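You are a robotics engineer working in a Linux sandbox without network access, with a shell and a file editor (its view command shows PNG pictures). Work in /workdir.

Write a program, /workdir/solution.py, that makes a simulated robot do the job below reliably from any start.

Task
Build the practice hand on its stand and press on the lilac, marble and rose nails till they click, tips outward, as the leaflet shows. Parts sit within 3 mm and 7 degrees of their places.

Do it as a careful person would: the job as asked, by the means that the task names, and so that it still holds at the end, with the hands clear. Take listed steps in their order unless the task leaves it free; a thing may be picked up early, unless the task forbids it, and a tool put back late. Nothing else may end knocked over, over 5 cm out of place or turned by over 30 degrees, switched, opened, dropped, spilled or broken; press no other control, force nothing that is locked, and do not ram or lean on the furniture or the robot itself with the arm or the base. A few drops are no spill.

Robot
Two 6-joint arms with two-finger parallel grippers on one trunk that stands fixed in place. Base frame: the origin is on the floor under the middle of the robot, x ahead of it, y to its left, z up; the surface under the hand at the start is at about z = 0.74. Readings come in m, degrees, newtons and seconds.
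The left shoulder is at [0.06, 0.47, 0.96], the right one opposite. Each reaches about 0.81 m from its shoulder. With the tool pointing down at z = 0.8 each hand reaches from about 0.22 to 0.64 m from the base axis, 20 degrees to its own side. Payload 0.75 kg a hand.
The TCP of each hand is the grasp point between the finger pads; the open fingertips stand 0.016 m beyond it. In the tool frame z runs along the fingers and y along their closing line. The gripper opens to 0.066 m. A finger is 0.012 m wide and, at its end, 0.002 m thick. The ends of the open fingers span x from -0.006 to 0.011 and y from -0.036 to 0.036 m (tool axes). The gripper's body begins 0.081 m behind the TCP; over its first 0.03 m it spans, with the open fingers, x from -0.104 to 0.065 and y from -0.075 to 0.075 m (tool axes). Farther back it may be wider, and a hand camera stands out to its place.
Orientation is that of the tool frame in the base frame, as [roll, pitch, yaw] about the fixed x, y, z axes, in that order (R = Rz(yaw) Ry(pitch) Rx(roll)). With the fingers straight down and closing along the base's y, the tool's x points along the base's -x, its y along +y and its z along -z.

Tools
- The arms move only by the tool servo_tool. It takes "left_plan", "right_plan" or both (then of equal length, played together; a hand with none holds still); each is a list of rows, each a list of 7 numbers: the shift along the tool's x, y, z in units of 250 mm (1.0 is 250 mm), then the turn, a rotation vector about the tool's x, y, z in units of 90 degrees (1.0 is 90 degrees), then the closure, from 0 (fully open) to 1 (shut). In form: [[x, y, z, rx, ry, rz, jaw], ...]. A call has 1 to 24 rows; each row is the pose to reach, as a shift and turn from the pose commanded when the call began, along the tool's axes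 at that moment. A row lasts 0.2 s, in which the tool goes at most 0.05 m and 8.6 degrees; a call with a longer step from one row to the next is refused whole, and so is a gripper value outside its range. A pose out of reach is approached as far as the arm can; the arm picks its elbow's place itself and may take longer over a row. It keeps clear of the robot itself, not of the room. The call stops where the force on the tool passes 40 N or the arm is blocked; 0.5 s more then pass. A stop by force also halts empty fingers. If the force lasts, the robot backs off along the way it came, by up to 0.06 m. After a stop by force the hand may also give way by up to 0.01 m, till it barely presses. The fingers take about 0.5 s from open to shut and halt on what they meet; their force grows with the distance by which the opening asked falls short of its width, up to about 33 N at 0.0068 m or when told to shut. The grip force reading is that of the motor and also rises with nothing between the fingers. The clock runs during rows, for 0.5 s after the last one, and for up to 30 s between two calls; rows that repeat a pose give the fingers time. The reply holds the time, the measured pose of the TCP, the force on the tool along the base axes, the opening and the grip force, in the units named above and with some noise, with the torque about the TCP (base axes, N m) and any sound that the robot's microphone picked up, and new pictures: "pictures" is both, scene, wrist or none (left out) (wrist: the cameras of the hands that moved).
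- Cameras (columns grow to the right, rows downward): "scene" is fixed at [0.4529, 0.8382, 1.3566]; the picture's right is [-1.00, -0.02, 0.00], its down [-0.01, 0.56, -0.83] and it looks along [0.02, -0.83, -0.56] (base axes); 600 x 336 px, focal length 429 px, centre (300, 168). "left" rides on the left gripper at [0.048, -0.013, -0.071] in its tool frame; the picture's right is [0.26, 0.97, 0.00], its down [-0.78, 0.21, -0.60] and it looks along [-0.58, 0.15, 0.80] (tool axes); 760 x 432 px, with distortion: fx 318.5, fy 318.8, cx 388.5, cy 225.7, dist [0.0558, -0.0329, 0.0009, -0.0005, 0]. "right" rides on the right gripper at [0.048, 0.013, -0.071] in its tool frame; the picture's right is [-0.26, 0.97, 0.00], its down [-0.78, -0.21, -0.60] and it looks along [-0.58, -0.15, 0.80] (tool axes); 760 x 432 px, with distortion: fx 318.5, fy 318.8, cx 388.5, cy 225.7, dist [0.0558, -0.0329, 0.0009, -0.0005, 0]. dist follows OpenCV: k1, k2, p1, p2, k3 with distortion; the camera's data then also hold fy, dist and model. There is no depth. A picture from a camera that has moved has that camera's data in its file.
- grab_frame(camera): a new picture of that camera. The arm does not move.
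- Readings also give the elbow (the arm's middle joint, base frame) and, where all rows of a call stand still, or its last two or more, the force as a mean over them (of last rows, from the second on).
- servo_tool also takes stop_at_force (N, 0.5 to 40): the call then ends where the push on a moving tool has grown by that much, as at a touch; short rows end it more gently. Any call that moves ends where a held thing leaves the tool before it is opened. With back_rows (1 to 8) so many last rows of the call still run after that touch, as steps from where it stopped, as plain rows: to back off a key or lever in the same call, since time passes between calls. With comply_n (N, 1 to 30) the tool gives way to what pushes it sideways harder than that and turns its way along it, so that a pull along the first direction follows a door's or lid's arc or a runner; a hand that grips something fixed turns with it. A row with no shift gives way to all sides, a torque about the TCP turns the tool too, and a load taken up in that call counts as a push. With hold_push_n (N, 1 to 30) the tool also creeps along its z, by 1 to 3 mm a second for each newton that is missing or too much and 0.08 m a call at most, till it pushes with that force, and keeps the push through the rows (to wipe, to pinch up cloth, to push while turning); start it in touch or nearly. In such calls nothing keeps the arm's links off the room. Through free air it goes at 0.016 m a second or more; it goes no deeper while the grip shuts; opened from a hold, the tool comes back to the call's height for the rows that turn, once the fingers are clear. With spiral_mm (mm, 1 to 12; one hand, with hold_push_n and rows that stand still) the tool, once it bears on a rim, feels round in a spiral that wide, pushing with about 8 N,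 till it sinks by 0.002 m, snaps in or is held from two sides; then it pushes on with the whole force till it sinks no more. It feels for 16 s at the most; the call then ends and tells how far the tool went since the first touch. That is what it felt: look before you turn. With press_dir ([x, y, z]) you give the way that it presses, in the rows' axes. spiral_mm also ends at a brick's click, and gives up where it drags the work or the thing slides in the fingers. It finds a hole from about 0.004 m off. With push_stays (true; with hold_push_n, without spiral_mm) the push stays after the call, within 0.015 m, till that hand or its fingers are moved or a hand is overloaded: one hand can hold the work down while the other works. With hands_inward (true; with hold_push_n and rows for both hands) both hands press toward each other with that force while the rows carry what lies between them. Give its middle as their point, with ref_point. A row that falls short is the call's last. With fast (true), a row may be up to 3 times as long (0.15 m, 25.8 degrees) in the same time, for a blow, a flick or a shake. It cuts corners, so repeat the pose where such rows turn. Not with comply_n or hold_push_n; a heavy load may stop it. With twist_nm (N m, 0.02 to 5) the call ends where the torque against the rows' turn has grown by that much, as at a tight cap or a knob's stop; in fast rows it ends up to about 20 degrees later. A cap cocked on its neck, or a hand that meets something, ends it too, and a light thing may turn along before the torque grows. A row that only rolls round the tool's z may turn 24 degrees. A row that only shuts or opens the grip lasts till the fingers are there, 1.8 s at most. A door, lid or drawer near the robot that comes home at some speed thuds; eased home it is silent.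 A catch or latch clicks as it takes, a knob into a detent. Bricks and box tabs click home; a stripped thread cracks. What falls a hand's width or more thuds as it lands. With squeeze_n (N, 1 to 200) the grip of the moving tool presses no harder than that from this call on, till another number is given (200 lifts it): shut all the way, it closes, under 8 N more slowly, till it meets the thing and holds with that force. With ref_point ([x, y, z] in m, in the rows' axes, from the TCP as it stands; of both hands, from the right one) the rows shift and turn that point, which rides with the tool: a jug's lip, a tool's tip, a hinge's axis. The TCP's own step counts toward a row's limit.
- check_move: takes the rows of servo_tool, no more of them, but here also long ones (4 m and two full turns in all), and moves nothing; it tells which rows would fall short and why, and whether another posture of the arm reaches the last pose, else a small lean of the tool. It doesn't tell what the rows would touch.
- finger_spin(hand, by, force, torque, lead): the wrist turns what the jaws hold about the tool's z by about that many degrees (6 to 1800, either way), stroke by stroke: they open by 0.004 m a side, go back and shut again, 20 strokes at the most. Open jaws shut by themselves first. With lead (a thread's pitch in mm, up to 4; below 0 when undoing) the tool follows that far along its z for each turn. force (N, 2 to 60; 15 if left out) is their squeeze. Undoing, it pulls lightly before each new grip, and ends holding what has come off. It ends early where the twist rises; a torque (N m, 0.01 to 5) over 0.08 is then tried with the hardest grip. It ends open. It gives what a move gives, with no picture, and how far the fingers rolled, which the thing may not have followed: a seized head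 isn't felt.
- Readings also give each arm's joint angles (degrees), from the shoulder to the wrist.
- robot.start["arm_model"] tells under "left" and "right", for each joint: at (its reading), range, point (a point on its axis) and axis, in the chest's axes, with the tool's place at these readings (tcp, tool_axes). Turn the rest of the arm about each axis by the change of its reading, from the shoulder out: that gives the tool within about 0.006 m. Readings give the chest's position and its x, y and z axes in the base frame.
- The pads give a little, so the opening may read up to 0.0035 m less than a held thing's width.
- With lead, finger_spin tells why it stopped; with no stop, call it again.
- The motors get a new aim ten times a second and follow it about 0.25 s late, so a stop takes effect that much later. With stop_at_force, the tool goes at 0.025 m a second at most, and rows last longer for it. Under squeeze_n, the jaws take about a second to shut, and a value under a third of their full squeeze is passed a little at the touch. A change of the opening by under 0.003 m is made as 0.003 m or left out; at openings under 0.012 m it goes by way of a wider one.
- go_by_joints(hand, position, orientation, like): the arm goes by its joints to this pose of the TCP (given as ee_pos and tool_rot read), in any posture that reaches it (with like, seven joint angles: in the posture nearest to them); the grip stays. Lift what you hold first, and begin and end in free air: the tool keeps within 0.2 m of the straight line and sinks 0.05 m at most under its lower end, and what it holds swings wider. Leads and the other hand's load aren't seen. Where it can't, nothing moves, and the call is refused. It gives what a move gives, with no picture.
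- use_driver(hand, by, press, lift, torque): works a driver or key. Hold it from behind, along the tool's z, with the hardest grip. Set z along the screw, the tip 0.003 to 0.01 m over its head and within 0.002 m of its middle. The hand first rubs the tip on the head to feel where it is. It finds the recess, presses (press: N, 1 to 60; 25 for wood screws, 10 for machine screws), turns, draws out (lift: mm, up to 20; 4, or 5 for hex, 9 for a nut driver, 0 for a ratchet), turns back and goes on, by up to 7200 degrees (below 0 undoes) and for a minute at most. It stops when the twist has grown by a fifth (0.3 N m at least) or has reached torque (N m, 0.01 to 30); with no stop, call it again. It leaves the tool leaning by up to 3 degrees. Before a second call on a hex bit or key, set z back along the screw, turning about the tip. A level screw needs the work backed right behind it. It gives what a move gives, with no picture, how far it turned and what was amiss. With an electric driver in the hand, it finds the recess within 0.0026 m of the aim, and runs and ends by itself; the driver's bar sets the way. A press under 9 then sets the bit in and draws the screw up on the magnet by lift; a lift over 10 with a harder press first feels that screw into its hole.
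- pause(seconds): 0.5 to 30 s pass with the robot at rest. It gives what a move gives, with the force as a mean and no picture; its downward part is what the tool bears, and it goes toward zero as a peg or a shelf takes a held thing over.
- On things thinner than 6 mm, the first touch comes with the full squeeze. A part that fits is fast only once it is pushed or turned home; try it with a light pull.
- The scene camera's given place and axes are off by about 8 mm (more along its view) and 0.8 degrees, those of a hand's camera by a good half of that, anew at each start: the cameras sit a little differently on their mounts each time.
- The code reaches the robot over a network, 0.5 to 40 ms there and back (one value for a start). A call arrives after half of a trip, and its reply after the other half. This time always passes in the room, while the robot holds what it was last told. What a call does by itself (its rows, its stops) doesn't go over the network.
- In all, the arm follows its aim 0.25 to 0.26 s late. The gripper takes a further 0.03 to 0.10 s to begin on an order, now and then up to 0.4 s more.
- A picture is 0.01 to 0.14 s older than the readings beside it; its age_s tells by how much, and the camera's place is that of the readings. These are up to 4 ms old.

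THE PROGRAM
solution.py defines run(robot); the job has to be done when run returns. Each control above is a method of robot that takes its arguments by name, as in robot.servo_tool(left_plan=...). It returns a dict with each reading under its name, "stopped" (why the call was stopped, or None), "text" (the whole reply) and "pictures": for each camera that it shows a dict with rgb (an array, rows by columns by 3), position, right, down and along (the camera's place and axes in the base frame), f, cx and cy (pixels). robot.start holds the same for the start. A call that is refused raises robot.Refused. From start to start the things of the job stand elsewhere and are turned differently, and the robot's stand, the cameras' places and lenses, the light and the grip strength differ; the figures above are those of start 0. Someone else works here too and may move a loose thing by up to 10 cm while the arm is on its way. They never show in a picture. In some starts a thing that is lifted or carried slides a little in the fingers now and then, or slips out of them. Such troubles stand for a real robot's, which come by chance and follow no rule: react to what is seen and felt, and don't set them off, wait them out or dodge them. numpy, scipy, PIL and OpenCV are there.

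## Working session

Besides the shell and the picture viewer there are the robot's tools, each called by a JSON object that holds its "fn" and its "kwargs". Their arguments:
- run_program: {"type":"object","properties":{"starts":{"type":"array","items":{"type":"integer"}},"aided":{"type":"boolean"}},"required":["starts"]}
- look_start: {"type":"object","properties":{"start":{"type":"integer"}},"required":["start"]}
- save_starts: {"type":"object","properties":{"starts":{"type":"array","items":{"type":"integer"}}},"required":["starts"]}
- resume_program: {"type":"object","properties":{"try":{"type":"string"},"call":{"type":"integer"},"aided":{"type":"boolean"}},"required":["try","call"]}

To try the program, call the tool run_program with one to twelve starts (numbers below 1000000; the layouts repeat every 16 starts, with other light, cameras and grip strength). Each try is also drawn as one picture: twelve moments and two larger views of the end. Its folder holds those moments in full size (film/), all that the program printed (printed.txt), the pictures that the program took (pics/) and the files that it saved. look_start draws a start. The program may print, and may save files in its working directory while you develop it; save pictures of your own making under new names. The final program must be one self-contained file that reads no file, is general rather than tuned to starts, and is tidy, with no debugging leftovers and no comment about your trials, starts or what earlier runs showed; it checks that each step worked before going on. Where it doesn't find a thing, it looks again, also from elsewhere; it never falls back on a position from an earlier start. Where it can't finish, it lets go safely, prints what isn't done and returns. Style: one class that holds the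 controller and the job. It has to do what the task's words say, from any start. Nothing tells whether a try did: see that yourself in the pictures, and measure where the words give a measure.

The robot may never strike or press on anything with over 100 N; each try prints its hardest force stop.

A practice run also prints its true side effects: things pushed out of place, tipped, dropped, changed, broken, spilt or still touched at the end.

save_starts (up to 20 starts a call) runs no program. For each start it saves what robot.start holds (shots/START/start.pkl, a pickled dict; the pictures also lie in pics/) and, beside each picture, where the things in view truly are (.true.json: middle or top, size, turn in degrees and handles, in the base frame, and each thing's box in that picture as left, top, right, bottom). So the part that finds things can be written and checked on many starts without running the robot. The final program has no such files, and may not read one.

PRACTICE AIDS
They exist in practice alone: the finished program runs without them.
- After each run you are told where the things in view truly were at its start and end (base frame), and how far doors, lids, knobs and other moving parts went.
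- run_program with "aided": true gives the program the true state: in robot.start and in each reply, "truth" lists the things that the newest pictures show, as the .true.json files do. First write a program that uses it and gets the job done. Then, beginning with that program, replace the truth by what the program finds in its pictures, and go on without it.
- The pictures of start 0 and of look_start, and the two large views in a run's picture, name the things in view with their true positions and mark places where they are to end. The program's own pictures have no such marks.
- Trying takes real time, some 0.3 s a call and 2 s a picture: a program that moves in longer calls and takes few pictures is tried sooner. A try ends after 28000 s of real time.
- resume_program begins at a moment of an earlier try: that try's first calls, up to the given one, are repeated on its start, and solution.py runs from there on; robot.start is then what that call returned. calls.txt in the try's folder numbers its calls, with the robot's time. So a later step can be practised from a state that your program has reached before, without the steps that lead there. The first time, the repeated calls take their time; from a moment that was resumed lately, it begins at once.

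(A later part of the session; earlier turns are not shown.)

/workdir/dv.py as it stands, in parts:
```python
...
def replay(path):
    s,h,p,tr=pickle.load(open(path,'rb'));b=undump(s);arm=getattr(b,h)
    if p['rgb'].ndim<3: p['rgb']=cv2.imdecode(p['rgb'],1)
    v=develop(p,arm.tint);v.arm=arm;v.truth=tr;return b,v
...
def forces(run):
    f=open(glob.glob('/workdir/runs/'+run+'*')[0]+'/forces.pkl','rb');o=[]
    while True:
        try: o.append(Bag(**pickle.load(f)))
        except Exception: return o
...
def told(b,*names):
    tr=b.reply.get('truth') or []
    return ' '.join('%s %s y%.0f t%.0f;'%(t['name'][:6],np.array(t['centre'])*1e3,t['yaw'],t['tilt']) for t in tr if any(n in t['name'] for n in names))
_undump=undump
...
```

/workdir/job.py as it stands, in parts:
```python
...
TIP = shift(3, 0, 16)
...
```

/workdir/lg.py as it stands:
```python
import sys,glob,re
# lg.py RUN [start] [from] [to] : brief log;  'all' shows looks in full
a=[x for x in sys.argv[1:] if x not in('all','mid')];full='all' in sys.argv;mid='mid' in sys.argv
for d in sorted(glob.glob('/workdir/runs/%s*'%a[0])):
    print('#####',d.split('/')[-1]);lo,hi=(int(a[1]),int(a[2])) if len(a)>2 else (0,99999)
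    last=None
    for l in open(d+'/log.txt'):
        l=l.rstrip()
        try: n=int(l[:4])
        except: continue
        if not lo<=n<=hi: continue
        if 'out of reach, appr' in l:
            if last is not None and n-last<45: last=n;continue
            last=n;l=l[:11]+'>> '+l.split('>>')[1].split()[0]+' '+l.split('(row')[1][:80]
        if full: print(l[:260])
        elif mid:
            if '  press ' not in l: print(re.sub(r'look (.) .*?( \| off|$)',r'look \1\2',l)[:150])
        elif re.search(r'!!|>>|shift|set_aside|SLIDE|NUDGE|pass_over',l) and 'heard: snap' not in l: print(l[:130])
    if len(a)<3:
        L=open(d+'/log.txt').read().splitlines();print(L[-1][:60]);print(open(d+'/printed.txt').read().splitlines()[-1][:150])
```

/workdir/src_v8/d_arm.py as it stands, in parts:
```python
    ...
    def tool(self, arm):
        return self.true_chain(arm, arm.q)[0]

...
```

{"fn": "run_program", "kwargs": {"starts": [84,95,86,88,105,106,107,109,110,96,97,99], "aided": true}}

```text
start 84: the program ran to its end; ended at 1736 s after 859 calls; force stops 0; side effects: none; picture: runs/067_start84/film.png
truly, at the start (base frame, m): hand stand middle [0.533, 0.052, 0.759], turned -87.0 degrees; purple cradle bar middle [0.383, 0.266, 0.754], turned 125.0 degrees; practice palm middle [0.591, 0.284, 0.758], turned 144.0 degrees; long practice finger middle [0.501, -0.07, 0.754], turned -90.0 degrees; practice thumb middle [0.546, -0.13, 0.755], turned -90.0 degrees; medium practice finger middle [0.627, -0.169, 0.749], turned 83.0 degrees; short practice finger middle [0.545, -0.21, 0.754], turned -90.0 degrees; medium practice finger middle [0.54, -0.301, 0.748], turned -118.0 degrees; marble nail middle [0.422, -0.09, 0.76],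 turned -90.0 degrees; lilac nail middle [0.422, -0.13, 0.76], turned -90.0 degrees; rose nail middle [0.422, -0.17, 0.76], turned -90.0 degrees; marble nail middle [0.422, -0.21, 0.76], turned -90.0 degrees; lilac nail middle [0.422, -0.25, 0.76], turned -90.0 degrees; finger board middle [0.495, -0.17, 0.749], turned -90.0 degrees; palm board middle [0.511, 0.281, 0.743], turned -87.0 degrees
truly, at the end (base frame, m): hand stand middle [0.503, 0.066, 0.759], turned -86.0 degrees; purple cradle bar middle [0.437, 0.071, 0.76], turned -86.0 degrees; practice palm middle [0.53, 0.072, 0.776], turned -86.0 degrees; long practice finger middle [0.434, 0.057, 0.775], turned -80.0 degrees; practice thumb middle [0.503, 0.012, 0.775], turned -34.0 degrees; medium practice finger middle [0.437, 0.085, 0.775], turned -92.0 degrees; short practice finger middle [0.448, 0.111, 0.775], turned -106.0 degrees; medium practice finger middle [0.447, 0.031, 0.775], turned -66.0 degrees; marble nail middle [0.388, 0.049, 0.78], turned -80.0 degrees; lilac nail middle [0.409, 0.014, 0.78], turned -65.0 degrees; rose nail middle [0.485, -0.015, 0.78], turned -33.0 degrees; marble nail middle [0.395, 0.086, 0.78], turned -93.0 degrees; lilac nail middle [0.416, 0.12, 0.781], turned -106.0 degrees; palm board middle [0.511, 0.281, 0.743], turned -87.0 degrees; finger board middle [0.495, -0.17, 0.749], turned -90.0 degrees
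cradle bar: the stand is not where it was
cradle bar: the stand is not where it was
cradle bar: the stand is not where it was
The hand is built and all five nails have clicked.

start 95: the program ran to its end; ended at 1855 s after 866 calls; force stops 0; side effects: none; picture: runs/067_start95/film.png
truly, at the start (base frame, m): hand stand middle [0.479, 0.081, 0.759], turned -93.0 degrees; purple cradle bar middle [0.37, 0.303, 0.756], turned -90.0 degrees; practice palm middle [0.482, 0.302, 0.758], turned -90.0 degrees; long practice finger middle [0.482, -0.09, 0.754], turned -90.0 degrees; practice thumb middle [0.496, -0.13, 0.755], turned -90.0 degrees; medium practice finger middle [0.487, -0.17, 0.754], turned -90.0 degrees; short practice finger middle [0.588, -0.223, 0.748], turned -57.0 degrees; medium practice finger middle [0.487, -0.25, 0.754], turned -90.0 degrees; marble nail middle [0.372, -0.09, 0.76], turned -90.0 degrees; lilac nail middle [0.372, -0.13, 0.76], turned -90.0 degrees; rose nail middle [0.372, -0.17, 0.76], turned -90.0 degrees; marble nail middle [0.372, -0.21, 0.76], turned -90.0 degrees; lilac nail middle [0.372, -0.25, 0.76], turned -90.0 degrees; finger board middle [0.445, -0.17, 0.749], turned -90.0 degrees; palm board middle [0.448, 0.302, 0.743], turned -90.0 degrees; leaflet middle [0.752, 0.121, 0.873], turned -82.0 degrees
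truly, at the end (base frame, m): hand stand middle [0.48, 0.081, 0.759], turned -93.0 degrees; purple cradle bar middle [0.415, 0.094, 0.76], turned -93.0 degrees; practice palm middle [0.507, 0.083, 0.776], turned -93.0 degrees; long practice finger middle [0.409, 0.081, 0.775], turned -87.0 degrees; practice thumb middle [0.474, 0.028, 0.775], turned -41.0 degrees; medium practice finger middle [0.419, 0.053, 0.775], turned -73.0 degrees; short practice finger middle [0.432, 0.132, 0.775], turned -115.0 degrees; medium practice finger middle [0.416, 0.11, 0.775], turned -102.0 degrees; marble nail middle [0.362, 0.078, 0.78], turned -87.0 degrees; lilac nail middle [0.379, 0.041, 0.78], turned -73.0 degrees; rose nail middle [0.452, 0.004, 0.78], turned -44.0 degrees; marble nail middle [0.375, 0.118, 0.78], turned -100.0 degrees; lilac nail middle [0.402, 0.146, 0.781], turned -113.0 degrees; palm board middle [0.448, 0.302, 0.743], turned -90.0 degrees; finger board middle [0.445, -0.17, 0.749], turned -90.0 degrees
The hand is built and all five nails have clicked.

start 86: the program ran to its end; ended at 1537 s after 749 calls; force stops 0; side effects: none; picture: runs/067_start86/film.png
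truly, at the start (base frame, m): hand stand middle [0.487, 0.004, 0.759], turned -88.0 degrees; purple cradle bar middle [0.325, 0.189, 0.755], turned 63.0 degrees; practice palm middle [0.485, 0.228, 0.758], turned 16.0 degrees; long practice finger middle [0.482, -0.14, 0.754], turned -90.0 degrees; practice thumb middle [0.496, -0.18, 0.755], turned -90.0 degrees; medium practice finger middle [0.487, -0.22, 0.754], turned -90.0 degrees; short practice finger middle [0.495, -0.26, 0.754], turned -90.0 degrees; medium practice finger middle [0.457, -0.32, 0.754], turned -88.0 degrees; marble nail middle [0.372, -0.14, 0.76], turned -90.0 degrees; lilac nail middle [0.372, -0.18, 0.76], turned -90.0 degrees; rose nail middle [0.372, -0.22, 0.76], turned -90.0 degrees; marble nail middle [0.372, -0.26, 0.76], turned -90.0 degrees; lilac nail middle [0.372, -0.3, 0.76], turned -90.0 degrees; finger board middle [0.445, -0.22, 0.749], turned -90.0 degrees; palm board middle [0.449, 0.218, 0.743], turned -90.0 degrees
truly, at the end (base frame, m): hand stand middle [0.416, 0.022, 0.759], turned -88.0 degrees; purple cradle bar middle [0.35, 0.029, 0.76], turned -87.0 degrees; practice palm middle [0.443, 0.027, 0.776], turned -87.0 degrees; long practice finger middle [0.346, 0.014, 0.775], turned -81.0 degrees; practice thumb middle [0.415, -0.031, 0.775], turned -36.0 degrees; medium practice finger middle [0.359, -0.013, 0.775], turned -66.0 degrees; short practice finger middle [0.363, 0.068, 0.775], turned -109.0 degrees; medium practice finger middle [0.348, 0.04, 0.775], turned -91.0 degrees; marble nail middle [0.299, 0.007, 0.78], turned -82.0 degrees; lilac nail middle [0.321, -0.031, 0.78], turned -67.0 degrees; rose nail middle [0.396, -0.057, 0.78], turned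 -37.0 degrees; marble nail middle [0.306, 0.041, 0.78], turned -92.0 degrees; lilac nail middle [0.331, 0.078, 0.781], turned -108.0 degrees; palm board middle [0.449, 0.218, 0.743], turned -90.0 degrees; finger board middle [0.445, -0.22, 0.749], turned -90.0 degrees
cradle bar: the stand is not where it was
little nail: the jaws did not close on the lilac nail as they should
The hand is built and all five nails have clicked.

start 88: the program ran to its end; ended at 2196 s after 1046 calls; force stops 0; side effects: none; picture: runs/067_start88/film.png
truly, at the start (base frame, m): hand stand middle [0.479, 0.049, 0.759], turned -87.0 degrees; purple cradle bar middle [0.317, 0.262, 0.756], turned 88.0 degrees; practice palm middle [0.465, 0.234, 0.758], turned 90.0 degrees; long practice finger middle [0.535, -0.165, 0.748], turned -146.0 degrees; practice thumb middle [0.446, -0.13, 0.755], turned -90.0 degrees; medium practice finger middle [0.437, -0.17, 0.754], turned -90.0 degrees; short practice finger middle [0.445, -0.21, 0.754], turned -90.0 degrees; medium practice finger middle [0.411, -0.292, 0.752], turned 49.0 degrees; marble nail middle [0.322, -0.09, 0.76], turned -90.0 degrees; lilac nail middle [0.322, -0.13, 0.76], turned -90.0 degrees; rose nail middle [0.322, -0.17, 0.76], turned -90.0 degrees; marble nail middle [0.322, -0.21, 0.76], turned -90.0 degrees; lilac nail middle [0.322, -0.25, 0.76], turned -90.0 degrees; palm board middle [0.428, 0.248, 0.743], turned -89.0 degrees; finger board middle [0.395, -0.17, 0.749], turned -90.0 degrees
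truly, at the end (base frame, m): hand stand middle [0.481, 0.05, 0.759], turned -87.0 degrees; purple cradle bar middle [0.415, 0.057, 0.76], turned -87.0 degrees; practice palm middle [0.508, 0.056, 0.776], turned -86.0 degrees; long practice finger middle [0.411, 0.041, 0.775], turned -80.0 degrees; practice thumb middle [0.482, -0.002, 0.775], turned -34.0 degrees; medium practice finger middle [0.424, 0.014, 0.775], turned -66.0 degrees; short practice finger middle [0.427, 0.095, 0.775], turned -107.0 degrees; medium practice finger middle [0.414, 0.07, 0.775], turned -94.0 degrees; marble nail middle [0.365, 0.033, 0.78], turned -80.0 degrees; lilac nail middle [0.386, -0.003, 0.78], turned -65.0 degrees; rose nail middle [0.464, -0.029, 0.78], turned -34.0 degrees; marble nail middle [0.372, 0.073, 0.78], turned -95.0 degrees; lilac nail middle [0.395, 0.105, 0.781], turned -105.0 degrees; palm board middle [0.428, 0.248, 0.743], turned -89.0 degrees; finger board middle [0.395, -0.171, 0.749], turned -90.0 degrees
ring nail: the right hand does not get to its place
little nail: the lilac nail slipped out
little nail: the lilac nail is not where it was
little nail: the little nail did not click
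thumb nail: the thumb nail does not sit in its place
The hand is built and all five nails have clicked.

start 105: the program ran to its end; ended at 1851 s after 932 calls; force stops 0; side effects: none; picture: runs/067_start105/film.png
truly, at the start (base frame, m): hand stand middle [0.499, 0.011, 0.759], turned -82.0 degrees; purple cradle bar middle [0.334, 0.222, 0.756], turned -131.0 degrees; practice palm middle [0.502, 0.222, 0.758], turned 3.0 degrees; long practice finger middle [0.482, -0.14, 0.754], turned -90.0 degrees; practice thumb middle [0.496, -0.18, 0.755], turned -90.0 degrees; medium practice finger middle [0.58, -0.246, 0.748], turned 31.0 degrees; short practice finger middle [0.495, -0.26, 0.754], turned -90.0 degrees; medium practice finger middle [0.487, -0.3, 0.754], turned -90.0 degrees; marble nail middle [0.372, -0.14, 0.76], turned -90.0 degrees; lilac nail middle [0.372, -0.18, 0.76], turned -90.0 degrees; rose nail middle [0.372, -0.22, 0.76], turned -90.0 degrees; marble nail middle [0.372, -0.26, 0.76], turned -90.0 degrees; lilac nail middle [0.372, -0.3, 0.76], turned -90.0 degrees; finger board middle [0.445, -0.22, 0.749], turned -90.0 degrees; palm board middle [0.425, 0.225, 0.743], turned -97.0 degrees; leaflet middle [0.752, 0.053, 0.873], turned -96.0 degrees
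truly, at the end (base frame, m): hand stand middle [0.48, 0.028, 0.759], turned -80.0 degrees; purple cradle bar middle [0.413, 0.026, 0.76], turned -80.0 degrees; practice palm middle [0.506, 0.038, 0.776], turned -79.0 degrees; long practice finger middle [0.411, 0.012, 0.775], turned -75.0 degrees; practice thumb middle [0.486, -0.023, 0.775], turned -30.0 degrees; medium practice finger middle [0.412, 0.04, 0.775], turned -86.0 degrees; short practice finger middle [0.421, 0.067, 0.775], turned -100.0 degrees; medium practice finger middle [0.428, -0.013, 0.775], turned -59.0 degrees; marble nail middle [0.366, -0.001, 0.78], turned -76.0 degrees; lilac nail middle [0.387, 0.072, 0.781], turned -101.0 degrees; rose nail middle [0.47, -0.052, 0.78], turned -28.0 degrees; marble nail middle [0.37, 0.038, 0.78], turned -88.0 degrees; lilac nail middle [0.392, -0.034, 0.78], turned -59.0 degrees; palm board middle [0.425, 0.226, 0.743], turned -96.0 degrees; finger board middle [0.445, -0.22, 0.749], turned -90.0 degrees
index nail: the index nail does not sit in its place
index nail: the index nail does not sit in its place
index nail: a move was refused: row 3 steps farther than a row can; nothing moved
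index finger: the index finger does not sit in its place
The hand is built and all five nails have clicked.

start 106: the program ran to its end; ended at 1771 s after 848 calls; force stops 0; side effects: none; picture: runs/067_start106/film.png
truly, at the start (base frame, m): hand stand middle [0.443, 0.072, 0.759], turned -90.0 degrees; purple cradle bar middle [0.283, 0.195, 0.754], turned 81.0 degrees; practice palm middle [0.467, 0.246, 0.758], turned 2.0 degrees; long practice finger middle [0.409, -0.076, 0.754], turned -110.0 degrees; practice thumb middle [0.446, -0.13, 0.755], turned -90.0 degrees; medium practice finger middle [0.44, -0.172, 0.754], turned 93.0 degrees; short practice finger middle [0.445, -0.21, 0.754], turned -90.0 degrees; medium practice finger middle [0.437, -0.25, 0.754], turned -90.0 degrees; marble nail middle [0.322, -0.09, 0.76], turned -90.0 degrees; lilac nail middle [0.322, -0.13, 0.76], turned -90.0 degrees; rose nail middle [0.322, -0.17, 0.76], turned -90.0 degrees; marble nail middle [0.322, -0.21, 0.76], turned -90.0 degrees; lilac nail middle [0.322, -0.25, 0.76], turned -90.0 degrees; finger board middle [0.395, -0.17, 0.749], turned -90.0 degrees; palm board middle [0.41, 0.275, 0.743], turned -90.0 degrees; leaflet middle [0.741, 0.114, 0.873], turned -98.0 degrees
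truly, at the end (base frame, m): hand stand middle [0.445, 0.072, 0.759], turned -90.0 degrees; purple cradle bar middle [0.379, 0.082, 0.76], turned -90.0 degrees; practice palm middle [0.472, 0.077, 0.776], turned -89.0 degrees; long practice finger middle [0.374, 0.066, 0.775], turned -82.0 degrees; practice thumb middle [0.441, 0.02, 0.775], turned -40.0 degrees; medium practice finger middle [0.386, 0.04, 0.775], turned -68.0 degrees; short practice finger middle [0.394, 0.121, 0.775], turned -111.0 degrees; medium practice finger middle [0.38, 0.097, 0.775], turned -98.0 degrees; marble nail middle [0.338, 0.102, 0.78], turned -95.0 degrees; lilac nail middle [0.347, 0.024, 0.78], turned -71.0 degrees; rose nail middle [0.42, -0.005, 0.78], turned -40.0 degrees; marble nail middle [0.328, 0.06, 0.78], turned -83.0 degrees; lilac nail middle [0.362, 0.133, 0.781], turned -110.0 degrees; palm board middle [0.41, 0.275, 0.743], turned -90.0 degrees; finger board middle [0.395, -0.17, 0.749], turned -90.0 degrees
middle nail: the middle nail does not sit in its place
index nail: the index nail did not click
The hand is built and all five nails have clicked.

start 107: the program ran to its end; ended at 1656 s after 804 calls; force stops 0; side effects: none; picture: runs/067_start107/film.png
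truly, at the start (base frame, m): hand stand middle [0.519, 0.012, 0.759], turned -95.0 degrees; purple cradle bar middle [0.327, 0.221, 0.756], turned 72.0 degrees; practice palm middle [0.487, 0.257, 0.758], turned 125.0 degrees; long practice finger middle [0.583, -0.231, 0.748], turned -30.0 degrees; practice thumb middle [0.473, -0.125, 0.755], turned -72.0 degrees; medium practice finger middle [0.487, -0.22, 0.754], turned -90.0 degrees; short practice finger middle [0.495, -0.26, 0.754], turned -90.0 degrees; medium practice finger middle [0.461, -0.34, 0.751], turned -125.0 degrees; marble nail middle [0.372, -0.14, 0.76], turned -90.0 degrees; lilac nail middle [0.372, -0.18, 0.76], turned -90.0 degrees; rose nail middle [0.372, -0.22, 0.76], turned -90.0 degrees; marble nail middle [0.372, -0.26, 0.76], turned -90.0 degrees; lilac nail middle [0.372, -0.3, 0.76], turned -90.0 degrees; palm board middle [0.413, 0.238, 0.743], turned -81.0 degrees; finger board middle [0.445, -0.22, 0.749], turned -90.0 degrees; leaflet middle [0.768, 0.011, 0.873], turned -97.0 degrees
truly, at the end (base frame, m): hand stand middle [0.463, 0.039, 0.759], turned -94.0 degrees; purple cradle bar middle [0.398, 0.053, 0.76], turned -94.0 degrees; practice palm middle [0.491, 0.041, 0.776], turned -93.0 degrees; long practice finger middle [0.393, 0.038, 0.775], turned -87.0 degrees; practice thumb middle [0.456, -0.014, 0.775], turned -42.0 degrees; medium practice finger middle [0.403, 0.011, 0.775], turned -73.0 degrees; short practice finger middle [0.415, 0.09, 0.775], turned -113.0 degrees; medium practice finger middle [0.4, 0.067, 0.775], turned -102.0 degrees; marble nail middle [0.346, 0.035, 0.78], turned -87.0 degrees; lilac nail middle [0.363, -0.001, 0.78], turned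 -74.0 degrees; rose nail middle [0.434, -0.038, 0.78], turned -43.0 degrees; marble nail middle [0.359, 0.076, 0.78], turned -99.0 degrees; lilac nail middle [0.384, 0.103, 0.781], turned -114.0 degrees; palm board middle [0.413, 0.238, 0.743], turned -81.0 degrees; finger board middle [0.445, -0.22, 0.749], turned -90.0 degrees
The hand is built and all five nails have clicked.

start 109: the program ran to its end; ended at 1793 s after 882 calls; force stops 0; side effects: none; picture: runs/067_start109/film.png
truly, at the start (base frame, m): hand stand middle [0.488, 0.0, 0.759], turned -94.0 degrees; purple cradle bar middle [0.349, 0.245, 0.756], turned -165.0 degrees; practice palm middle [0.516, 0.219, 0.758], turned 4.0 degrees; long practice finger middle [0.482, -0.14, 0.754], turned -90.0 degrees; practice thumb middle [0.496, -0.18, 0.755], turned -90.0 degrees; medium practice finger middle [0.444, -0.234, 0.754], turned -118.0 degrees; short practice finger middle [0.581, -0.29, 0.748], turned 37.0 degrees; medium practice finger middle [0.467, -0.316, 0.754], turned -96.0 degrees; marble nail middle [0.372, -0.14, 0.76], turned -90.0 degrees; lilac nail middle [0.372, -0.18, 0.76], turned -90.0 degrees; rose nail middle [0.372, -0.22, 0.76], turned -90.0 degrees; marble nail middle [0.372, -0.26, 0.76], turned -90.0 degrees; lilac nail middle [0.372, -0.3, 0.76], turned -90.0 degrees; finger board middle [0.445, -0.22, 0.749], turned -90.0 degrees; palm board middle [0.465, 0.251, 0.743], turned -88.0 degrees
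truly, at the end (base frame, m): hand stand middle [0.456, 0.035, 0.759], turned -95.0 degrees; purple cradle bar middle [0.391, 0.05, 0.76], turned -94.0 degrees; practice palm middle [0.484, 0.037, 0.776], turned -95.0 degrees; long practice finger middle [0.386, 0.036, 0.775], turned -88.0 degrees; practice thumb middle [0.449, -0.016, 0.775], turned -44.0 degrees; medium practice finger middle [0.395, 0.008, 0.775], turned -74.0 degrees; short practice finger middle [0.41, 0.087, 0.775], turned -116.0 degrees; medium practice finger middle [0.393, 0.065, 0.775], turned -103.0 degrees; marble nail middle [0.339, 0.035, 0.78], turned -88.0 degrees; lilac nail middle [0.355, -0.003, 0.78], turned -76.0 degrees; rose nail middle [0.426, -0.04, 0.78], turned -44.0 degrees; marble nail middle [0.352, 0.074, 0.78], turned -102.0 degrees; lilac nail middle [0.379, 0.102, 0.781], turned -116.0 degrees; finger board middle [0.445, -0.22, 0.749], turned -90.0 degrees; palm board middle [0.465, 0.251, 0.743], turned -88.0 degrees
little finger: the short finger is not where it was
thumb nail: the thumb nail does not sit in its place
The hand is built and all five nails have clicked.

start 110: the program ran to its end; ended at 1768 s after 863 calls; force stops 0; side effects: none; picture: runs/067_start110/film.png
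truly, at the start (base frame, m): hand stand middle [0.509, 0.003, 0.759], turned -85.0 degrees; purple cradle bar middle [0.326, 0.15, 0.755], turned 72.0 degrees; practice palm middle [0.484, 0.202, 0.758], turned -149.0 degrees; long practice finger middle [0.482, -0.14, 0.754], turned -90.0 degrees; practice thumb middle [0.447, -0.2, 0.755], turned -126.0 degrees; medium practice finger middle [0.58, -0.19, 0.748], turned 178.0 degrees; short practice finger middle [0.495, -0.26, 0.754], turned -90.0 degrees; medium practice finger middle [0.487, -0.3, 0.754], turned -90.0 degrees; marble nail middle [0.372, -0.14, 0.76], turned -90.0 degrees; lilac nail middle [0.372, -0.18, 0.76], turned -90.0 degrees; rose nail middle [0.372, -0.22, 0.76], turned -90.0 degrees; marble nail middle [0.372, -0.26, 0.76], turned -90.0 degrees; lilac nail middle [0.372, -0.3, 0.76], turned -90.0 degrees; finger board middle [0.445, -0.22, 0.749], turned -90.0 degrees; palm board middle [0.438, 0.224, 0.743], turned -105.0 degrees
truly, at the end (base frame, m): hand stand middle [0.47, 0.029, 0.759], turned -81.0 degrees; purple cradle bar middle [0.404, 0.029, 0.76], turned -80.0 degrees; practice palm middle [0.497, 0.038, 0.776], turned -80.0 degrees; long practice finger middle [0.402, 0.014, 0.775], turned -75.0 degrees; practice thumb middle [0.478, -0.022, 0.775], turned -28.0 degrees; medium practice finger middle [0.402, 0.043, 0.775], turned -89.0 degrees; short practice finger middle [0.411, 0.069, 0.775], turned -101.0 degrees; medium practice finger middle [0.418, -0.011, 0.775], turned -60.0 degrees; marble nail middle [0.357, 0.002, 0.78], turned -76.0 degrees; lilac nail middle [0.382, -0.032, 0.78], turned -62.0 degrees; rose nail middle [0.462, -0.051, 0.78], turned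 -28.0 degrees; marble nail middle [0.36, 0.042, 0.78], turned -89.0 degrees; lilac nail middle [0.378, 0.075, 0.781], turned -101.0 degrees; palm board middle [0.434, 0.232, 0.743], turned -103.0 degrees; finger board middle [0.445, -0.22, 0.749], turned -90.0 degrees
middle finger: the long finger is not where it was
index finger: the index finger does not sit in its place
The hand is built and all five nails have clicked.

start 96: the program ran to its end; ended at 21845 s after 6427 calls; force stops 0; side effects: none; picture: runs/067_start96/film.png
truly, at the start (base frame, m): hand stand middle [0.452, 0.057, 0.759], turned -85.0 degrees; purple cradle bar middle [0.325, 0.247, 0.756], turned 74.0 degrees; practice palm middle [0.491, 0.302, 0.758], turned -57.0 degrees; long practice finger middle [0.432, -0.09, 0.754], turned -90.0 degrees; practice thumb middle [0.446, -0.13, 0.755], turned -90.0 degrees; medium practice finger middle [0.437, -0.17, 0.754], turned -90.0 degrees; short practice finger middle [0.445, -0.21, 0.754], turned -90.0 degrees; medium practice finger middle [0.402, -0.284, 0.748], turned 91.0 degrees; marble nail middle [0.322, -0.09, 0.76], turned -90.0 degrees; lilac nail middle [0.322, -0.13, 0.76], turned -90.0 degrees; rose nail middle [0.322, -0.17, 0.76], turned -90.0 degrees; marble nail middle [0.322, -0.21, 0.76], turned -90.0 degrees; lilac nail middle [0.322, -0.25, 0.76], turned -90.0 degrees; finger board middle [0.395, -0.17, 0.749], turned -90.0 degrees; palm board middle [0.416, 0.277, 0.743], turned -89.0 degrees
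truly, at the end (base frame, m): hand stand middle [0.452, 0.057, 0.759], turned -85.0 degrees; purple cradle bar middle [0.386, 0.06, 0.76], turned -85.0 degrees; practice palm middle [0.479, 0.064, 0.776], turned -85.0 degrees; long practice finger middle [0.432, -0.09, 0.754], turned -90.0 degrees; practice thumb middle [0.446, -0.13, 0.755], turned -90.0 degrees; medium practice finger middle [0.437, -0.17, 0.754], turned -90.0 degrees; short practice finger middle [0.445, -0.21, 0.754], turned -90.0 degrees; medium practice finger middle [0.402, -0.284, 0.748], turned 91.0 degrees; marble nail middle [0.322, -0.09, 0.76], turned -90.0 degrees; lilac nail middle [0.322, -0.13, 0.76], turned -90.0 degrees; rose nail middle [0.322, -0.17, 0.76], turned -90.0 degrees; marble nail middle [0.322, -0.21, 0.76], turned -90.0 degrees; lilac nail middle [0.322, -0.25, 0.76], turned -90.0 degrees; palm board middle [0.416, 0.277, 0.743], turned -89.0 degrees; finger board middle [0.395, -0.17, 0.749], turned -90.0 degrees
middle finger: the long finger cannot be made out
middle finger: the long finger cannot be made out
middle finger: the long finger cannot be made out
middle finger: the long finger cannot be made out
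middle finger: the long finger cannot be made out
middle finger: the long finger cannot be made out
middle finger: the long finger cannot be made out
middle finger: the long finger cannot be made out
middle finger: the long finger cannot be made out
middle finger: the long finger cannot be made out
middle finger: the long finger cannot be made out
middle finger: the long finger cannot be made out
the middle finger could not be put in place
Not done: middle finger, index finger, ring finger, little finger, thumb, middle nail, ring nail, index nail, little nail, thumb nail

start 97: the program ran to its end; ended at 1669 s after 964 calls; force stops 0; side effects: none; picture: runs/067_start97/film.png
truly, at the start (base frame, m): hand stand middle [0.483, 0.049, 0.759], turned -92.0 degrees; purple cradle bar middle [0.336, 0.3, 0.755], turned -45.0 degrees; practice palm middle [0.515, 0.258, 0.758], turned -154.0 degrees; long practice finger middle [0.585, -0.119, 0.748], turned 170.0 degrees; practice thumb middle [0.496, -0.13, 0.755], turned -90.0 degrees; medium practice finger middle [0.487, -0.17, 0.754], turned -90.0 degrees; short practice finger middle [0.495, -0.21, 0.754], turned -90.0 degrees; medium practice finger middle [0.47, -0.302, 0.748], turned 121.0 degrees; marble nail middle [0.372, -0.09, 0.76], turned -90.0 degrees; lilac nail middle [0.372, -0.13, 0.76], turned -90.0 degrees; rose nail middle [0.372, -0.17, 0.76], turned -90.0 degrees; marble nail middle [0.372, -0.21, 0.76], turned -90.0 degrees; lilac nail middle [0.372, -0.25, 0.76], turned -90.0 degrees; finger board middle [0.445, -0.17, 0.749], turned -90.0 degrees; palm board middle [0.46, 0.275, 0.743], turned -90.0 degrees; leaflet middle [0.765, 0.123, 0.873], turned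 -78.0 degrees
truly, at the end (base frame, m): hand stand middle [0.454, 0.112, 0.759], turned -109.0 degrees; purple cradle bar middle [0.31, 0.183, 0.75], turned -89.0 degrees; practice palm middle [0.519, 0.272, 0.758], turned -163.0 degrees; long practice finger middle [0.585, -0.119, 0.748], turned 170.0 degrees; practice thumb middle [0.496, -0.13, 0.755], turned -90.0 degrees; medium practice finger middle [0.487, -0.17, 0.754], turned -90.0 degrees; short practice finger middle [0.495, -0.21, 0.754], turned -90.0 degrees; medium practice finger middle [0.47, -0.302, 0.748], turned 121.0 degrees; marble nail middle [0.372, -0.09, 0.76], turned -90.0 degrees; lilac nail middle [0.372, -0.13, 0.76], turned -90.0 degrees; rose nail middle [0.372, -0.17, 0.76], turned -90.0 degrees; marble nail middle [0.372, -0.21, 0.76], turned -90.0 degrees; lilac nail middle [0.372, -0.25, 0.76], turned -90.0 degrees; palm board middle [0.467, 0.298, 0.743], turned -99.0 degrees; finger board middle [0.445, -0.17, 0.749], turned -90.0 degrees
cradle bar: the cradle bar slipped out
cradle bar: the cradle bar did not go in
cradle bar: the left hand does not get to its place
cradle bar: the cradle bar did not go in
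cradle bar: the cradle bar did not go in
cradle bar: the left hand does not get to its place
cradle bar: the cradle bar did not go in
cradle bar: the cradle bar did not go in
cradle bar: the cradle bar did not go in
cradle bar: the cradle bar did not go in
cradle bar: the cradle bar did not go in
cradle bar: the cradle bar did not go in
the cradle bar could not be put in place
Not done: cradle bar, palm, middle finger, index finger, ring finger, little finger, thumb, middle nail, ring nail, index nail, little nail, thumb nail

start 99: the program ran to its end; ended at 649 s after 269 calls; force stops 0; side effects: none; picture: runs/067_start99/film.png
truly, at the start (base frame, m): hand stand middle [0.476, 0.068, 0.759], turned -87.0 degrees; purple cradle bar middle [0.286, 0.204, 0.754], turned 105.0 degrees; practice palm middle [0.493, 0.277, 0.758], turned -16.0 degrees; long practice finger middle [0.432, -0.09, 0.754], turned -90.0 degrees; practice thumb middle [0.446, -0.13, 0.755], turned -90.0 degrees; medium practice finger middle [0.437, -0.17, 0.754], turned -90.0 degrees; short practice finger middle [0.449, -0.211, 0.754], turned 77.0 degrees; medium practice finger middle [0.433, -0.299, 0.749], turned -53.0 degrees; marble nail middle [0.322, -0.09, 0.76], turned -90.0 degrees; lilac nail middle [0.322, -0.13, 0.76], turned -90.0 degrees; rose nail middle [0.322, -0.17, 0.76], turned -90.0 degrees; marble nail middle [0.322, -0.21, 0.76], turned -90.0 degrees; lilac nail middle [0.322, -0.25, 0.76], turned -90.0 degrees; finger board middle [0.395, -0.17, 0.749], turned -90.0 degrees; palm board middle [0.41, 0.275, 0.743], turned -90.0 degrees; leaflet middle [0.708, 0.04, 0.873], turned -91.0 degrees
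truly, at the end (base frame, m): hand stand middle [0.476, 0.069, 0.759], turned -87.0 degrees; purple cradle bar middle [0.343, -0.347, 0.75], turned 40.0 degrees; practice palm middle [0.54, 0.077, 0.78], turned -86.0 degrees; long practice finger middle [0.45, 0.061, 0.816], turned -80.0 degrees; practice thumb middle [0.446, -0.13, 0.755], turned -90.0 degrees; medium practice finger middle [0.437, -0.17, 0.754], turned -90.0 degrees; short practice finger middle [0.449, -0.211, 0.754], turned 77.0 degrees; medium practice finger middle [0.437, -0.301, 0.749], turned -44.0 degrees; marble nail middle [0.322, -0.09, 0.76], turned -90.0 degrees; lilac nail middle [0.322, -0.13, 0.76], turned -90.0 degrees; rose nail middle [0.322, -0.17, 0.76], turned -90.0 degrees; marble nail middle [0.322, -0.21, 0.76], turned -90.0 degrees; lilac nail middle [0.322, -0.25, 0.76], turned -90.0 degrees; palm board middle [0.41, 0.275, 0.743], turned -90.0 degrees; finger board middle [0.395, -0.17, 0.749], turned -90.0 degrees
no stand is to be seen
Not done: middle finger, index finger, ring finger, little finger, thumb, middle nail, ring nail, index nail, little nail, thumb nail
```

```bash
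cd /workdir; sed -n 1,75p runs/067_start96/log.txt | cut -c1-230 | sed -n '1,3p;40,75p'
```

```text
  43  182s edge 0.209 stand -2,5,-0|2|t0/0  cradle -6,2,0|2|t5/0  palm -7,6,0|1|t1/0  long finger LOST  medium finger LOST  medium finger LOST  short finger LOST  thumb LOST  marble 100,6,1|3|t0/0  marble 72,3,1|-1|t0/0  lilac  -1
  43  182s == cradle bar failures 0
  43  186s shift [0. 0. 0.]
 115  406s == DONE palm [-0.1 -0.1  0.1 -0.4  0.  -0.7]
 115  406s == middle finger failures 0
 115  421s identify long finger
 119  441s   look r stan:0.76/0.0 crad:0.52/0.2 palm:0.02/0.2 marb:0.48/1.0 marb:0.68/1.0 rose:0.00/0.3 
 119  441s   is long finger False
 121  449s   look r stan:0.72/0.4 crad:0.61/0.7 palm:0.03/0.4 marb:0.66/0.8 marb:0.65/1.0 lila:0.77/0.5 
 123  462s   look r stan:0.49/0.5 crad:0.52/1.0 palm:0.08/1.0 marb:0.60/1.0 
 125  475s   look r stan:0.72/0.2 marb:0.62/1.0 marb:0.71/1.0 
 127  491s   look r stan:0.57/0.1 crad:0.48/0.5 palm:0.06/0.3 marb:0.61/1.0 marb:0.64/1.0 
 129  501s   look r stan:0.80/0.2 palm:0.06/0.2 marb:0.56/1.0 marb:0.67/1.0 lila:0.83/1.0 
 132  523s   look l stan:0.87/0.7 crad:0.79/1.0 palm:0.80/1.0 
 135  537s   look r stan:0.74/0.1 palm:0.13/0.2 
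 138  550s   look l stan:0.87/0.7 crad:0.81/1.0 palm:0.81/1.0 marb:0.52/1.0 lila:0.00/0.6 
 141  560s   look r marb:0.64/1.0 marb:0.71/1.0 
 145  572s   look l stan:0.87/0.3 palm:0.84/0.5 
 149  584s   look r marb:0.60/1.0 marb:0.69/1.0 
 151  594s   look r  
 154  609s   look l stan:0.87/0.2 crad:0.64/0.7 palm:0.86/0.6 
 156  620s   look l stan:0.86/0.2 crad:0.80/0.2 palm:0.82/0.6 
 159  632s   look r marb:0.44/1.0 marb:0.50/1.0 
 162  641s   look l stan:0.86/0.2 palm:0.86/0.3 
 165  650s   look r lila:0.84/1.0 
 167  656s   look r  
 170  666s   look l crad:0.76/0.1 
 172  671s   look l  
 174  679s   look l stan:0.85/0.1 
 177  698s   look r stan:0.70/0.3 crad:0.49/1.0 palm:0.09/1.0 marb:0.66/1.0 marb:0.69/1.0 lila:0.86/0.7 
 179  709s   look r crad:0.67/0.9 palm:0.10/0.5 marb:0.61/1.0 marb:0.57/1.0 lila:0.88/1.0 
 182  732s   look l stan:0.87/0.6 crad:0.70/0.8 palm:0.86/0.9 long:0.83/1.1 shor:0.72/1.0 thum:0.66/1.1 
 182  743s identify long finger
 185  759s   look r stan:0.75/0.0 crad:0.53/0.3 palm:0.03/0.2 marb:0.66/1.0 marb:0.57/1.0 lila:0.87/0.3 
 185  759s   is long finger False
 187  769s   look r stan:0.72/0.4 crad:0.63/0.7 palm:0.02/0.4 marb:0.68/1.0 marb:0.54/1.0 lila:0.88/1.0 
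 189  779s   look r stan:0.51/0.4 crad:0.49/1.0 palm:0.08/1.0 marb:0.58/1.0 marb:0.49/1.0 
 192  787s   look r stan:0.72/0.2 marb:0.69/1.0 marb:0.65/1.0 lila:0.86/0.5 
 194  798s   look r stan:0.52/0.1 crad:0.49/0.6 palm:0.07/0.3 marb:0.66/1.0 marb:0.66/1.0 
```

```bash
cd /workdir && python3 lg.py 067_start99 0 269 all | grep -v "  press " | cut -c1-200 | head -120
```

```text
##### 067_start99
  29  152s edge 0.212 stand -3,-2,-0|0|t0/0  cradle -4,-1,-1|-0|t9/12  palm -3,-2,-1|0|t0/0  long f -3,-2,1|-0|t0/0  medium -3,-2,0|-0|t0/0  medium -4,-2,-1|-1|t1/3  short  -2,-2,0|0|t0/0  thumb -3,-2
  29  152s == cradle bar failures 0
  29  155s shift [0. 0. 0.]
  29  162s grasp cradle bar left cost 0 lean 12 at [284.9 204.3 742.5]
  31  168s   look l stan:0.82/0.6 crad:0.77/1.0 palm:0.87/0.7
  33  171s   look l stan:0.82/0.3 crad:0.76/0.7 palm:0.85/0.5
  41  180s   width 23.2 [-0.6 -0.1 -0.8 -0.   0.   0. ]
  41  180s present
  43  184s   look l palm:0.82/0.4 crad:0.77/0.5
  46  198s   look l stan:0.60/0.2 crad:0.82/0.5  | off [ 1.9 -2.4 28.2  0.5  0.1 -0.1]
  48  204s   look l stan:0.65/0.2 crad:0.81/0.5  | off [ 0.4  0.8 14.5 -0.6 -1.2 -0.2]
  50  208s   aligned  | off [-0.4  0.3 11.1 -0.7 -1.  -0.4]
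  52  213s   aligned  | off [ 0.6  0.4  5.2 -0.1 -0.  -0. ]
  54  217s   look l stan:0.67/0.2 crad:0.82/0.5  | off [ 0.6 -0.   3.3 -0.6 -1.5  0.1]
  61  233s   look l stan:0.67/0.2 crad:0.81/0.5  | off [ 0.4 -0.1  2.4 -0.2 -1.4  0.1]
  66  245s   look l stan:0.67/0.2 crad:0.78/0.5  | off [ 1.7  0.1  2.3 -0.2 -1.6  0.3]
  69  253s   look l stan:0.67/0.2 crad:0.80/0.4  | off [ 2.   0.1  2.4 -0.7 -1.5 -0.1]
  69  253s let_go
  75  261s   look l stan:0.72/0.3 crad:0.76/0.7 palm:0.80/0.4  | off [ 2.8 -0.1  2.8 -1.4 -1.4  0.1]
  75  261s review
  78  268s   look l stan:0.81/0.9 crad:0.82/1.0 palm:0.85/0.5 long:0.45/0.3 marb:0.56/1.0 lila:0.88/0.5  | off [ 0.9 -0.1  1.4 -0.9 -0.9 -0.9]
  78  268s == DONE cradle bar [ 0.6  0.1  0.5 -0.1 -0.2 -0.8]
  78  268s == palm failures 0
  78  270s shift [0. 0. 0.]
  78  270s grasp palm left cost 3 lean 32 at [484.7 277.1 744.9]
  80  275s   look l crad:0.82/0.1 palm:0.84/1.0
  82  280s   look l palm:0.84/0.7
  88  287s   width 55.9 [-0.1  0.3 -2.   1.2 -0.  -0. ]
  88  287s present
  90  292s   look l palm:0.78/0.2
  92  302s   look l stan:0.86/0.2 palm:0.87/0.2  | off [ 0.  -0.1 37.2  0.7 -0.2 -0.1]
  94  307s   look l stan:0.85/0.2 palm:0.87/0.2  | off [-0.2  1.2 19.5  0.4  0.1 -0.2]
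  95  309s   aligned  | off [-0.1 -0.5 16.6 -0.1 -0.1  0.5]
  96  311s   aligned  | off [-0.3 -0.4 12.2 -0.   0.2 -0.1]
  98  316s   look l stan:0.85/0.2 palm:0.87/0.2  | off [ 0.4  0.9 12.1 -0.6 -0.3  0.1]
 100  322s   look l stan:0.84/0.2 palm:0.86/0.2  | off [-0.6 -0.2  9.4  2.9 -0.6  0.2]
 110  344s   aligned  | off [ 0.4 -0.4 17.2  1.3 -1.3 -0.6]
 111  347s   aligned  | off [-0.1 -0.1 11.6  0.   0.2 -0.2]
 113  352s   look l stan:0.74/0.3 palm:0.79/0.3  | off [ 1.1  0.9  2.7  2.  -0.8  1.2]
 115  358s   look l stan:0.82/0.4 palm:0.80/0.3  | off [ 0.8  0.3  1.5 -0.  -0.4  0.5]
 117  367s   look l stan:0.83/0.4 palm:0.82/0.2  | off [ 0.6  0.   0.7 -1.2 -0.6  0.3]
 117  367s let_go
 122  375s   look l stan:0.83/0.4 crad:0.64/0.1 palm:0.68/0.9  | off [-0.3 -0.2  0.3 -0.6 -0.1 -0.3]
 122  375s == DONE palm [-0.2 -0.2  0.2 -0.4 -0.  -0.3]
 122  375s == middle finger failures 0
 122  384s identify long finger
 127  401s   look r crad:0.79/0.5 palm:0.85/0.2 long:0.82/1.0 medi:0.74/0.8 medi:0.83/0.9 shor:0.68/0.6 thum:0.80/1.1 marb:0.84/0.7 lila:0.88/1.0 rose:0.84/0.4
 129  407s   look r stan:0.83/0.2 crad:0.72/1.0 palm:0.81/0.9 long:0.79/1.1 medi:0.79/0.9 shor:0.83/0.3 thum:0.78/1.0 marb:0.78/1.0
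 129  408s   is long finger True
 129  422s grasp long finger right cost 4 lean 32 at [461.8 -91.5 754.1]
 132  431s   look r crad:0.80/0.4 palm:0.83/0.2 long:0.78/1.0 medi:0.81/0.8 medi:0.73/0.8 shor:0.80/0.7 thum:0.81/1.1 lila:0.85/0.4 rose:0.88/0.5
 134  435s   look r crad:0.00/0.0 palm:0.70/0.1 long:0.78/0.8 medi:0.82/0.9 medi:0.81/0.1 shor:0.68/1.1 thum:0.78/1.0
 146  448s   width 15.4 [ 0.  -0.1  1.6  1.4 -0.1 -0.1]
 146  448s present
 148  453s   look r palm:0.77/0.1 medi:0.74/0.9 medi:0.73/0.2 shor:0.62/1.2 thum:0.78/0.7 long:0.76/0.8
 150  463s   look r stan:0.84/0.4 crad:0.81/0.8 palm:0.84/0.2 medi:0.77/0.1 thum:0.78/0.6 long:0.74/0.7  | off [  1.  -24.1  19.8   0.5   0.   -0. ]
 152  470s   look r stan:0.80/0.3 crad:0.83/0.6 palm:0.75/0.2 thum:0.84/0.5 long:0.70/0.7  | off [ -2.3 -22.9   0.7  -0.    0.    0.5]
 162  487s   aligned  | off [  0.5 -19.   -0.2  -0.7   0.5   0.7]
 166  494s   aligned  | off [  0.  -16.1   1.5  -1.2   0.4   0.2]
 168  501s   look r stan:0.83/0.3 crad:0.80/0.7 palm:0.81/0.2 thum:0.83/0.3 long:0.71/0.6  | off [-0.2 -9.5  1.4 -0.2  0.7 -0.2]
 170  509s   look r stan:0.84/0.3 crad:0.76/0.8 palm:0.80/0.1 thum:0.82/0.2 long:0.72/0.5  | off [-0.2  0.1 -1.9 -1.1  0.2 -0.5]
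 170  509s let_go
 176  534s   look r stan:0.42/0.4 crad:0.01/0.9 palm:0.20/0.5 long:0.09/0.6 thum:0.85/0.3  | off [-0.2  0.1 -1.9 -1.1  0.1 -0.4]
 176  534s review
 178  544s   look r stan:0.36/0.6 crad:0.06/0.7 palm:0.17/0.4 long:0.03/0.8 thum:0.76/0.5  | off [-0.2  0.1 -1.9 -1.1  0.1 -0.4]
 182  560s   look l medi:0.67/0.4 thum:0.75/1.0
 184  568s   look l medi:0.59/0.8 medi:0.74/1.1 shor:0.58/0.9 thum:0.58/0.9
 187  579s   look l
 189  586s    >> heard: thud
 190  597s   look l medi:0.81/1.0 shor:0.63/1.1 thum:0.85/0.8
 192  602s   look l
 194  608s   look l
 196  621s   look l marb:0.66/1.0 marb:0.53/0.6 lila:0.80/0.8 rose:0.86/1.0
 198  628s   look l
 201  638s   look r medi:0.80/1.0 medi:0.77/1.0 shor:0.87/1.0 thum:0.81/1.1
 204  645s   look l
 207  653s   look r medi:0.88/0.1 medi:0.79/0.1 shor:0.86/0.2
 209  657s   look r medi:0.79/1.1 shor:0.82/1.1 thum:0.77/1.0 marb:0.87/1.0 marb:0.81/1.0 lila:0.88/1.0 lila:0.87/1.0 rose:0.86/1.0
 212  665s   look l
 214  669s   look l
 216  673s   look l
 218  678s   look r medi:0.85/0.6 medi:0.83/1.0 shor:0.86/1.1 thum:0.82/0.6
 220  682s   look r medi:0.82/0.4 shor:0.86/0.4 thum:0.75/0.8
 222  688s   look r medi:0.83/1.1 medi:0.77/1.1 shor:0.79/1.1 thum:0.72/0.6 marb:0.85/1.0 marb:0.74/0.8 lila:0.87/1.0 lila:0.77/0.6
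 224  693s   look r medi:0.83/1.0 medi:0.78/0.8 shor:0.86/0.8
 226  697s   look r
 228  702s   look r medi:0.82/1.0 marb:0.85/0.8 lila:0.80/0.6 rose:0.82/1.0
 230  710s   look l medi:0.52/1.1 medi:0.73/1.1 shor:0.55/1.1 thum:0.54/1.1
 232  721s   look l marb:0.62/1.0
 234  728s   look l marb:0.58/1.0
 236  740s   look l medi:0.78/1.1 medi:0.71/1.1 shor:0.67/1.1 thum:0.77/1.1 marb:0.69/1.0 lila:0.83/1.0 lila:0.83/1.0 rose:0.88/1.0
 238  747s   look l medi:0.64/0.6 marb:0.74/1.0
 241  758s   look r medi:0.84/1.1 shor:0.83/1.0 thum:0.76/1.1 marb:0.70/1.0 lila:0.77/1.0 rose:0.78/0.4
 244  767s   look l
 247  777s   look r thum:0.69/0.4
 249  782s   look r medi:0.84/1.0 medi:0.75/0.4 shor:0.83/1.1 thum:0.83/0.6 marb:0.86/1.0 marb:0.85/1.0 lila:0.85/1.0 rose:0.86/1.0
 252  790s   look l
 254  795s   look l
 256  800s   look l
 258  806s   look r medi:0.83/1.0 medi:0.76/1.1 shor:0.79/1.1 thum:0.78/1.1 marb:0.88/0.6 lila:0.85/1.0
 260  812s   look r medi:0.80/0.5 shor:0.81/0.3
 262  818s   look r medi:0.80/1.1 medi:0.80/0.9 shor:0.76/0.7 thum:0.77/1.1 marb:0.87/1.0 marb:0.79/1.0 lila:0.87/1.0 lila:0.80/1.0 rose:0.79/1.0
 264  822s   look r medi:0.79/1.1 medi:0.80/1.0 shor:0.79/1.1 thum:0.73/0.8
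 266  828s   look r
 268  833s   look r medi:0.81/0.5 medi:0.80/1.0 shor:0.81/1.1 marb:0.88/1.0 lila:0.83/1.0 rose:0.80/1.0
```

```bash
cd /workdir && cat > an90.py <<'E'
from dv import *
F=forces(sys.argv[1]);lo,hi=int(sys.argv[2]),int(sys.argv[3])
for f in F:
    if lo<=f.n<=hi: print(f.n,f.arm[0],'w %.1f'%f.w,(f.tool@TIP)[:3,3]*1e3,np.array(f.f),f.stopped or '','/'.join(f.who[-4:]))
E
python3 an90.py 067_start99 166 180; python3 - <<'E'
import sys;sys.path.insert(0,'/workdir')
from dv import *
for n in (78,122,168,170,176):
    b,v=replay('/workdir/runs/067_start99/s%04d.pkl'%n)
    print(n,' '.join('%s %s y%.0f t%.0f;'%(t['name'][:6],np.array(t['centre'])*1e3,t['yaw'],t['tilt']) for t in v.truth if any(k in t['name'] for k in ('cradle','long','practice palm','stand'))))
E
python3 show.py 067_start99 0.8 2 - raw 168 170 176 178; sed -n 1,58p src/b1_shapes.py
```

```text
166 r w 15.4 [388.4  56.2 775.4] [-2.6 -5.3 -0.7]  enter/align/settle/drive
167 r w 15.4 [395.1  57.7 774.3] [-3.2 -7.2  0.3]  slide_in/enter/move/drive
168 r w 15.4 [395.1  57.8 774.4] [-3.2 -5.6 -0.1]  enter/watch/look/snap
169 r w 15.4 [404.5  59.6 772.7] [-3.9 -4.2  1.5]  install/slide_in/move/drive
170 r w 15.4 [404.5  59.6 772.7] [-2.8 -3.2  2.2]  slide_in/watch/look/snap
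171 r w 16.5 [405.3  59.7 770.2] [1.7 6.4 0.3]  slide_in/let_go/release/slacken
172 r w 19.7 [406.8  58.6 770.7] [2.1 3.4 1.5]  slide_in/let_go/release/set_jaws
173 r w 22.7 [406.5  58.9 770.7] [-0.7 -0.1 -0.3]  slide_in/let_go/release/set_jaws
174 r w 22.7 [403.3  56.  791.4] [ 1.2  0.6 -3.6]  let_go/rise/move/drive
175 r w 24.3 [402.8  56.5 793.1] [ 2.2  1.9 -4.2]  install/slide_in/let_go/set_jaws
176 r w 24.3 [402.9  56.5 793.3] [ 0.9  1.9 -5.1]  install/look_at_seat/look/snap
177 r w 24.6 [382.2  19.9 876.9] [-1.9 -2.4 -2.4]  review/inspect/travel/drive
178 r w 24.6 [381.9  20.2 877.1] [-0.5 -1.  -1.9]  review/inspect/look/snap
179 r w 24.6 [ 315.2 -308.9  924.4] [ 5.5  4.4 -1.7]  inspect/park/travel/drive
180 r w 24.6 [ 304.7 -359.6  932.4] [-3.2 -0.8 -3.1]  inspect/park/travel/drive
78 hand s [476.  68. 759.] y-87 t0; purple [410.  74. 760.] y-87 t0; practi [493. 277. 758.] y-16 t0; long p [432. -90. 754.] y-90 t0;
122 hand s [476.  68. 759.] y-87 t0; purple [410.  74. 760.] y-87 t0; practi [503.  74. 776.] y-87 t0; long p [432. -90. 754.] y-90 t0;
168 hand s [476.  68. 759.] y-87 t0; purple [410.  74. 760.] y-87 t0; practi [503.  74. 777.] y-88 t1; long p [398.  59. 777.] y-80 t1;
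170 hand s [476.  68. 759.] y-87 t0; purple [410.  74. 760.] y-87 t0; practi [503.  74. 777.] y-88 t0; long p [407.  61. 775.] y-81 t1;
176 hand s [476.  69. 759.] y-87 t0; purple [409.  72. 782.] y-93 t6; practi [505.  75. 782.] y-87 t9; long p [410.  60. 798.] y-79 t12;
# ---------------------------------------------------------------- shapes (mm)

SKIN, WHITE, BOARD, PURPLE, ROSE, PALE, WOOD, GREY, DARK, HIDDEN = range(10)


def shape(*solids):
    """A body made of convex solids, each given as (corner points, tone)."""
    planes, first, edges, normals, owner, corners = [], [], [], [], [], []
    for k, (points, _) in enumerate(solids):
        points = np.asarray(points, float)
        hull = ConvexHull(points)
        faces, face = np.unique(hull.equations.round(5), axis=0, return_inverse=True)
        face = face.ravel()
        for a, (triangle, others) in enumerate(zip(hull.simplices, hull.neighbors)):
            for j, b in enumerate(others):
                if a < b and face[a] != face[b]:
                    edges.append(points[np.delete(triangle, j)] * MM)
                    normals.append(faces[[face[a], face[b]], :3])
                    owner.append(k)
        first.append(sum(map(len, planes)))
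        planes.append(faces * [1, 1, 1, MM])
        corners.append(points[hull.vertices] * MM)
    points = np.vstack(corners)
    centre = (points.min(0) + points.max(0)) / 2
    return Bag(planes=np.vstack(planes), first=np.array(first), edges=np.array(edges), normals=np.array(normals),
               owner=np.array(owner), corners=corners, middles=np.array([c.mean(0) for c in corners]),
               tones=np.array([tone for _, tone in solids]), points=points, centre=centre,
               radius=norm(points - centre, axis=1).max())


def box(x, y, z):
    return np.array(list(product(x, y, z)), float)


def prism(outline, *heights):
    return np.array([(x, y, z) for x, y in outline for z in heights], float)


def peg(x, y, half_x, half_y, low, high, chamfer, depth=None):
    return np.vstack([box((-half_x, half_x), (-half_y, half_y), (low, high - (depth or chamfer))),
                      box((chamfer - half_x, half_x - chamfer), (chamfer - half_y, half_y - chamfer), (high,))]) + (x, y, 0)


def stand_shape():
    post = [(58 + 6.2 * np.cos(a), -6.5 + 6.2 * np.sin(a)) for a in np.arange(12) * np.pi / 6]
    return shape((peg(0, 0, 90, 100, 8.1, 10, 1.8), WHITE), (box((-90, 90), (-100, 100), (0, 8.1)), HIDDEN),
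                 (peg(-10, 26.6, 23.9, 38.9, 10, 24, 1.8), WHITE), (prism(post, 10, 27), WHITE),
                 (peg(-10, 21, 7, 18, 24, 38, 2, 3.3), GREY), *[(peg(x, -70.2, 4, 4, 10, 17.8, 1.6, 2.4), GREY) for x in (-40, 20)])


def cradle_shape():
    def arc(radii, angles):
        return [(r * np.sin(a * DEG), 120 - r * np.cos(a * DEG)) for r in radii for a in angles]

    joints = np.linspace(-29.45, 29.45, 9)
    return shape(*[(prism(arc((114.2, 137.7), joints[k:k + 2]), 0.9, 17.2), PURPLE) for k in range(8)],
                 *[(prism(arc((116, 136), (a - 0.7, a + 0.7)), 16, 20), PURPLE) for a in (-27.8, -14, 0, 14, 27.8)])
```

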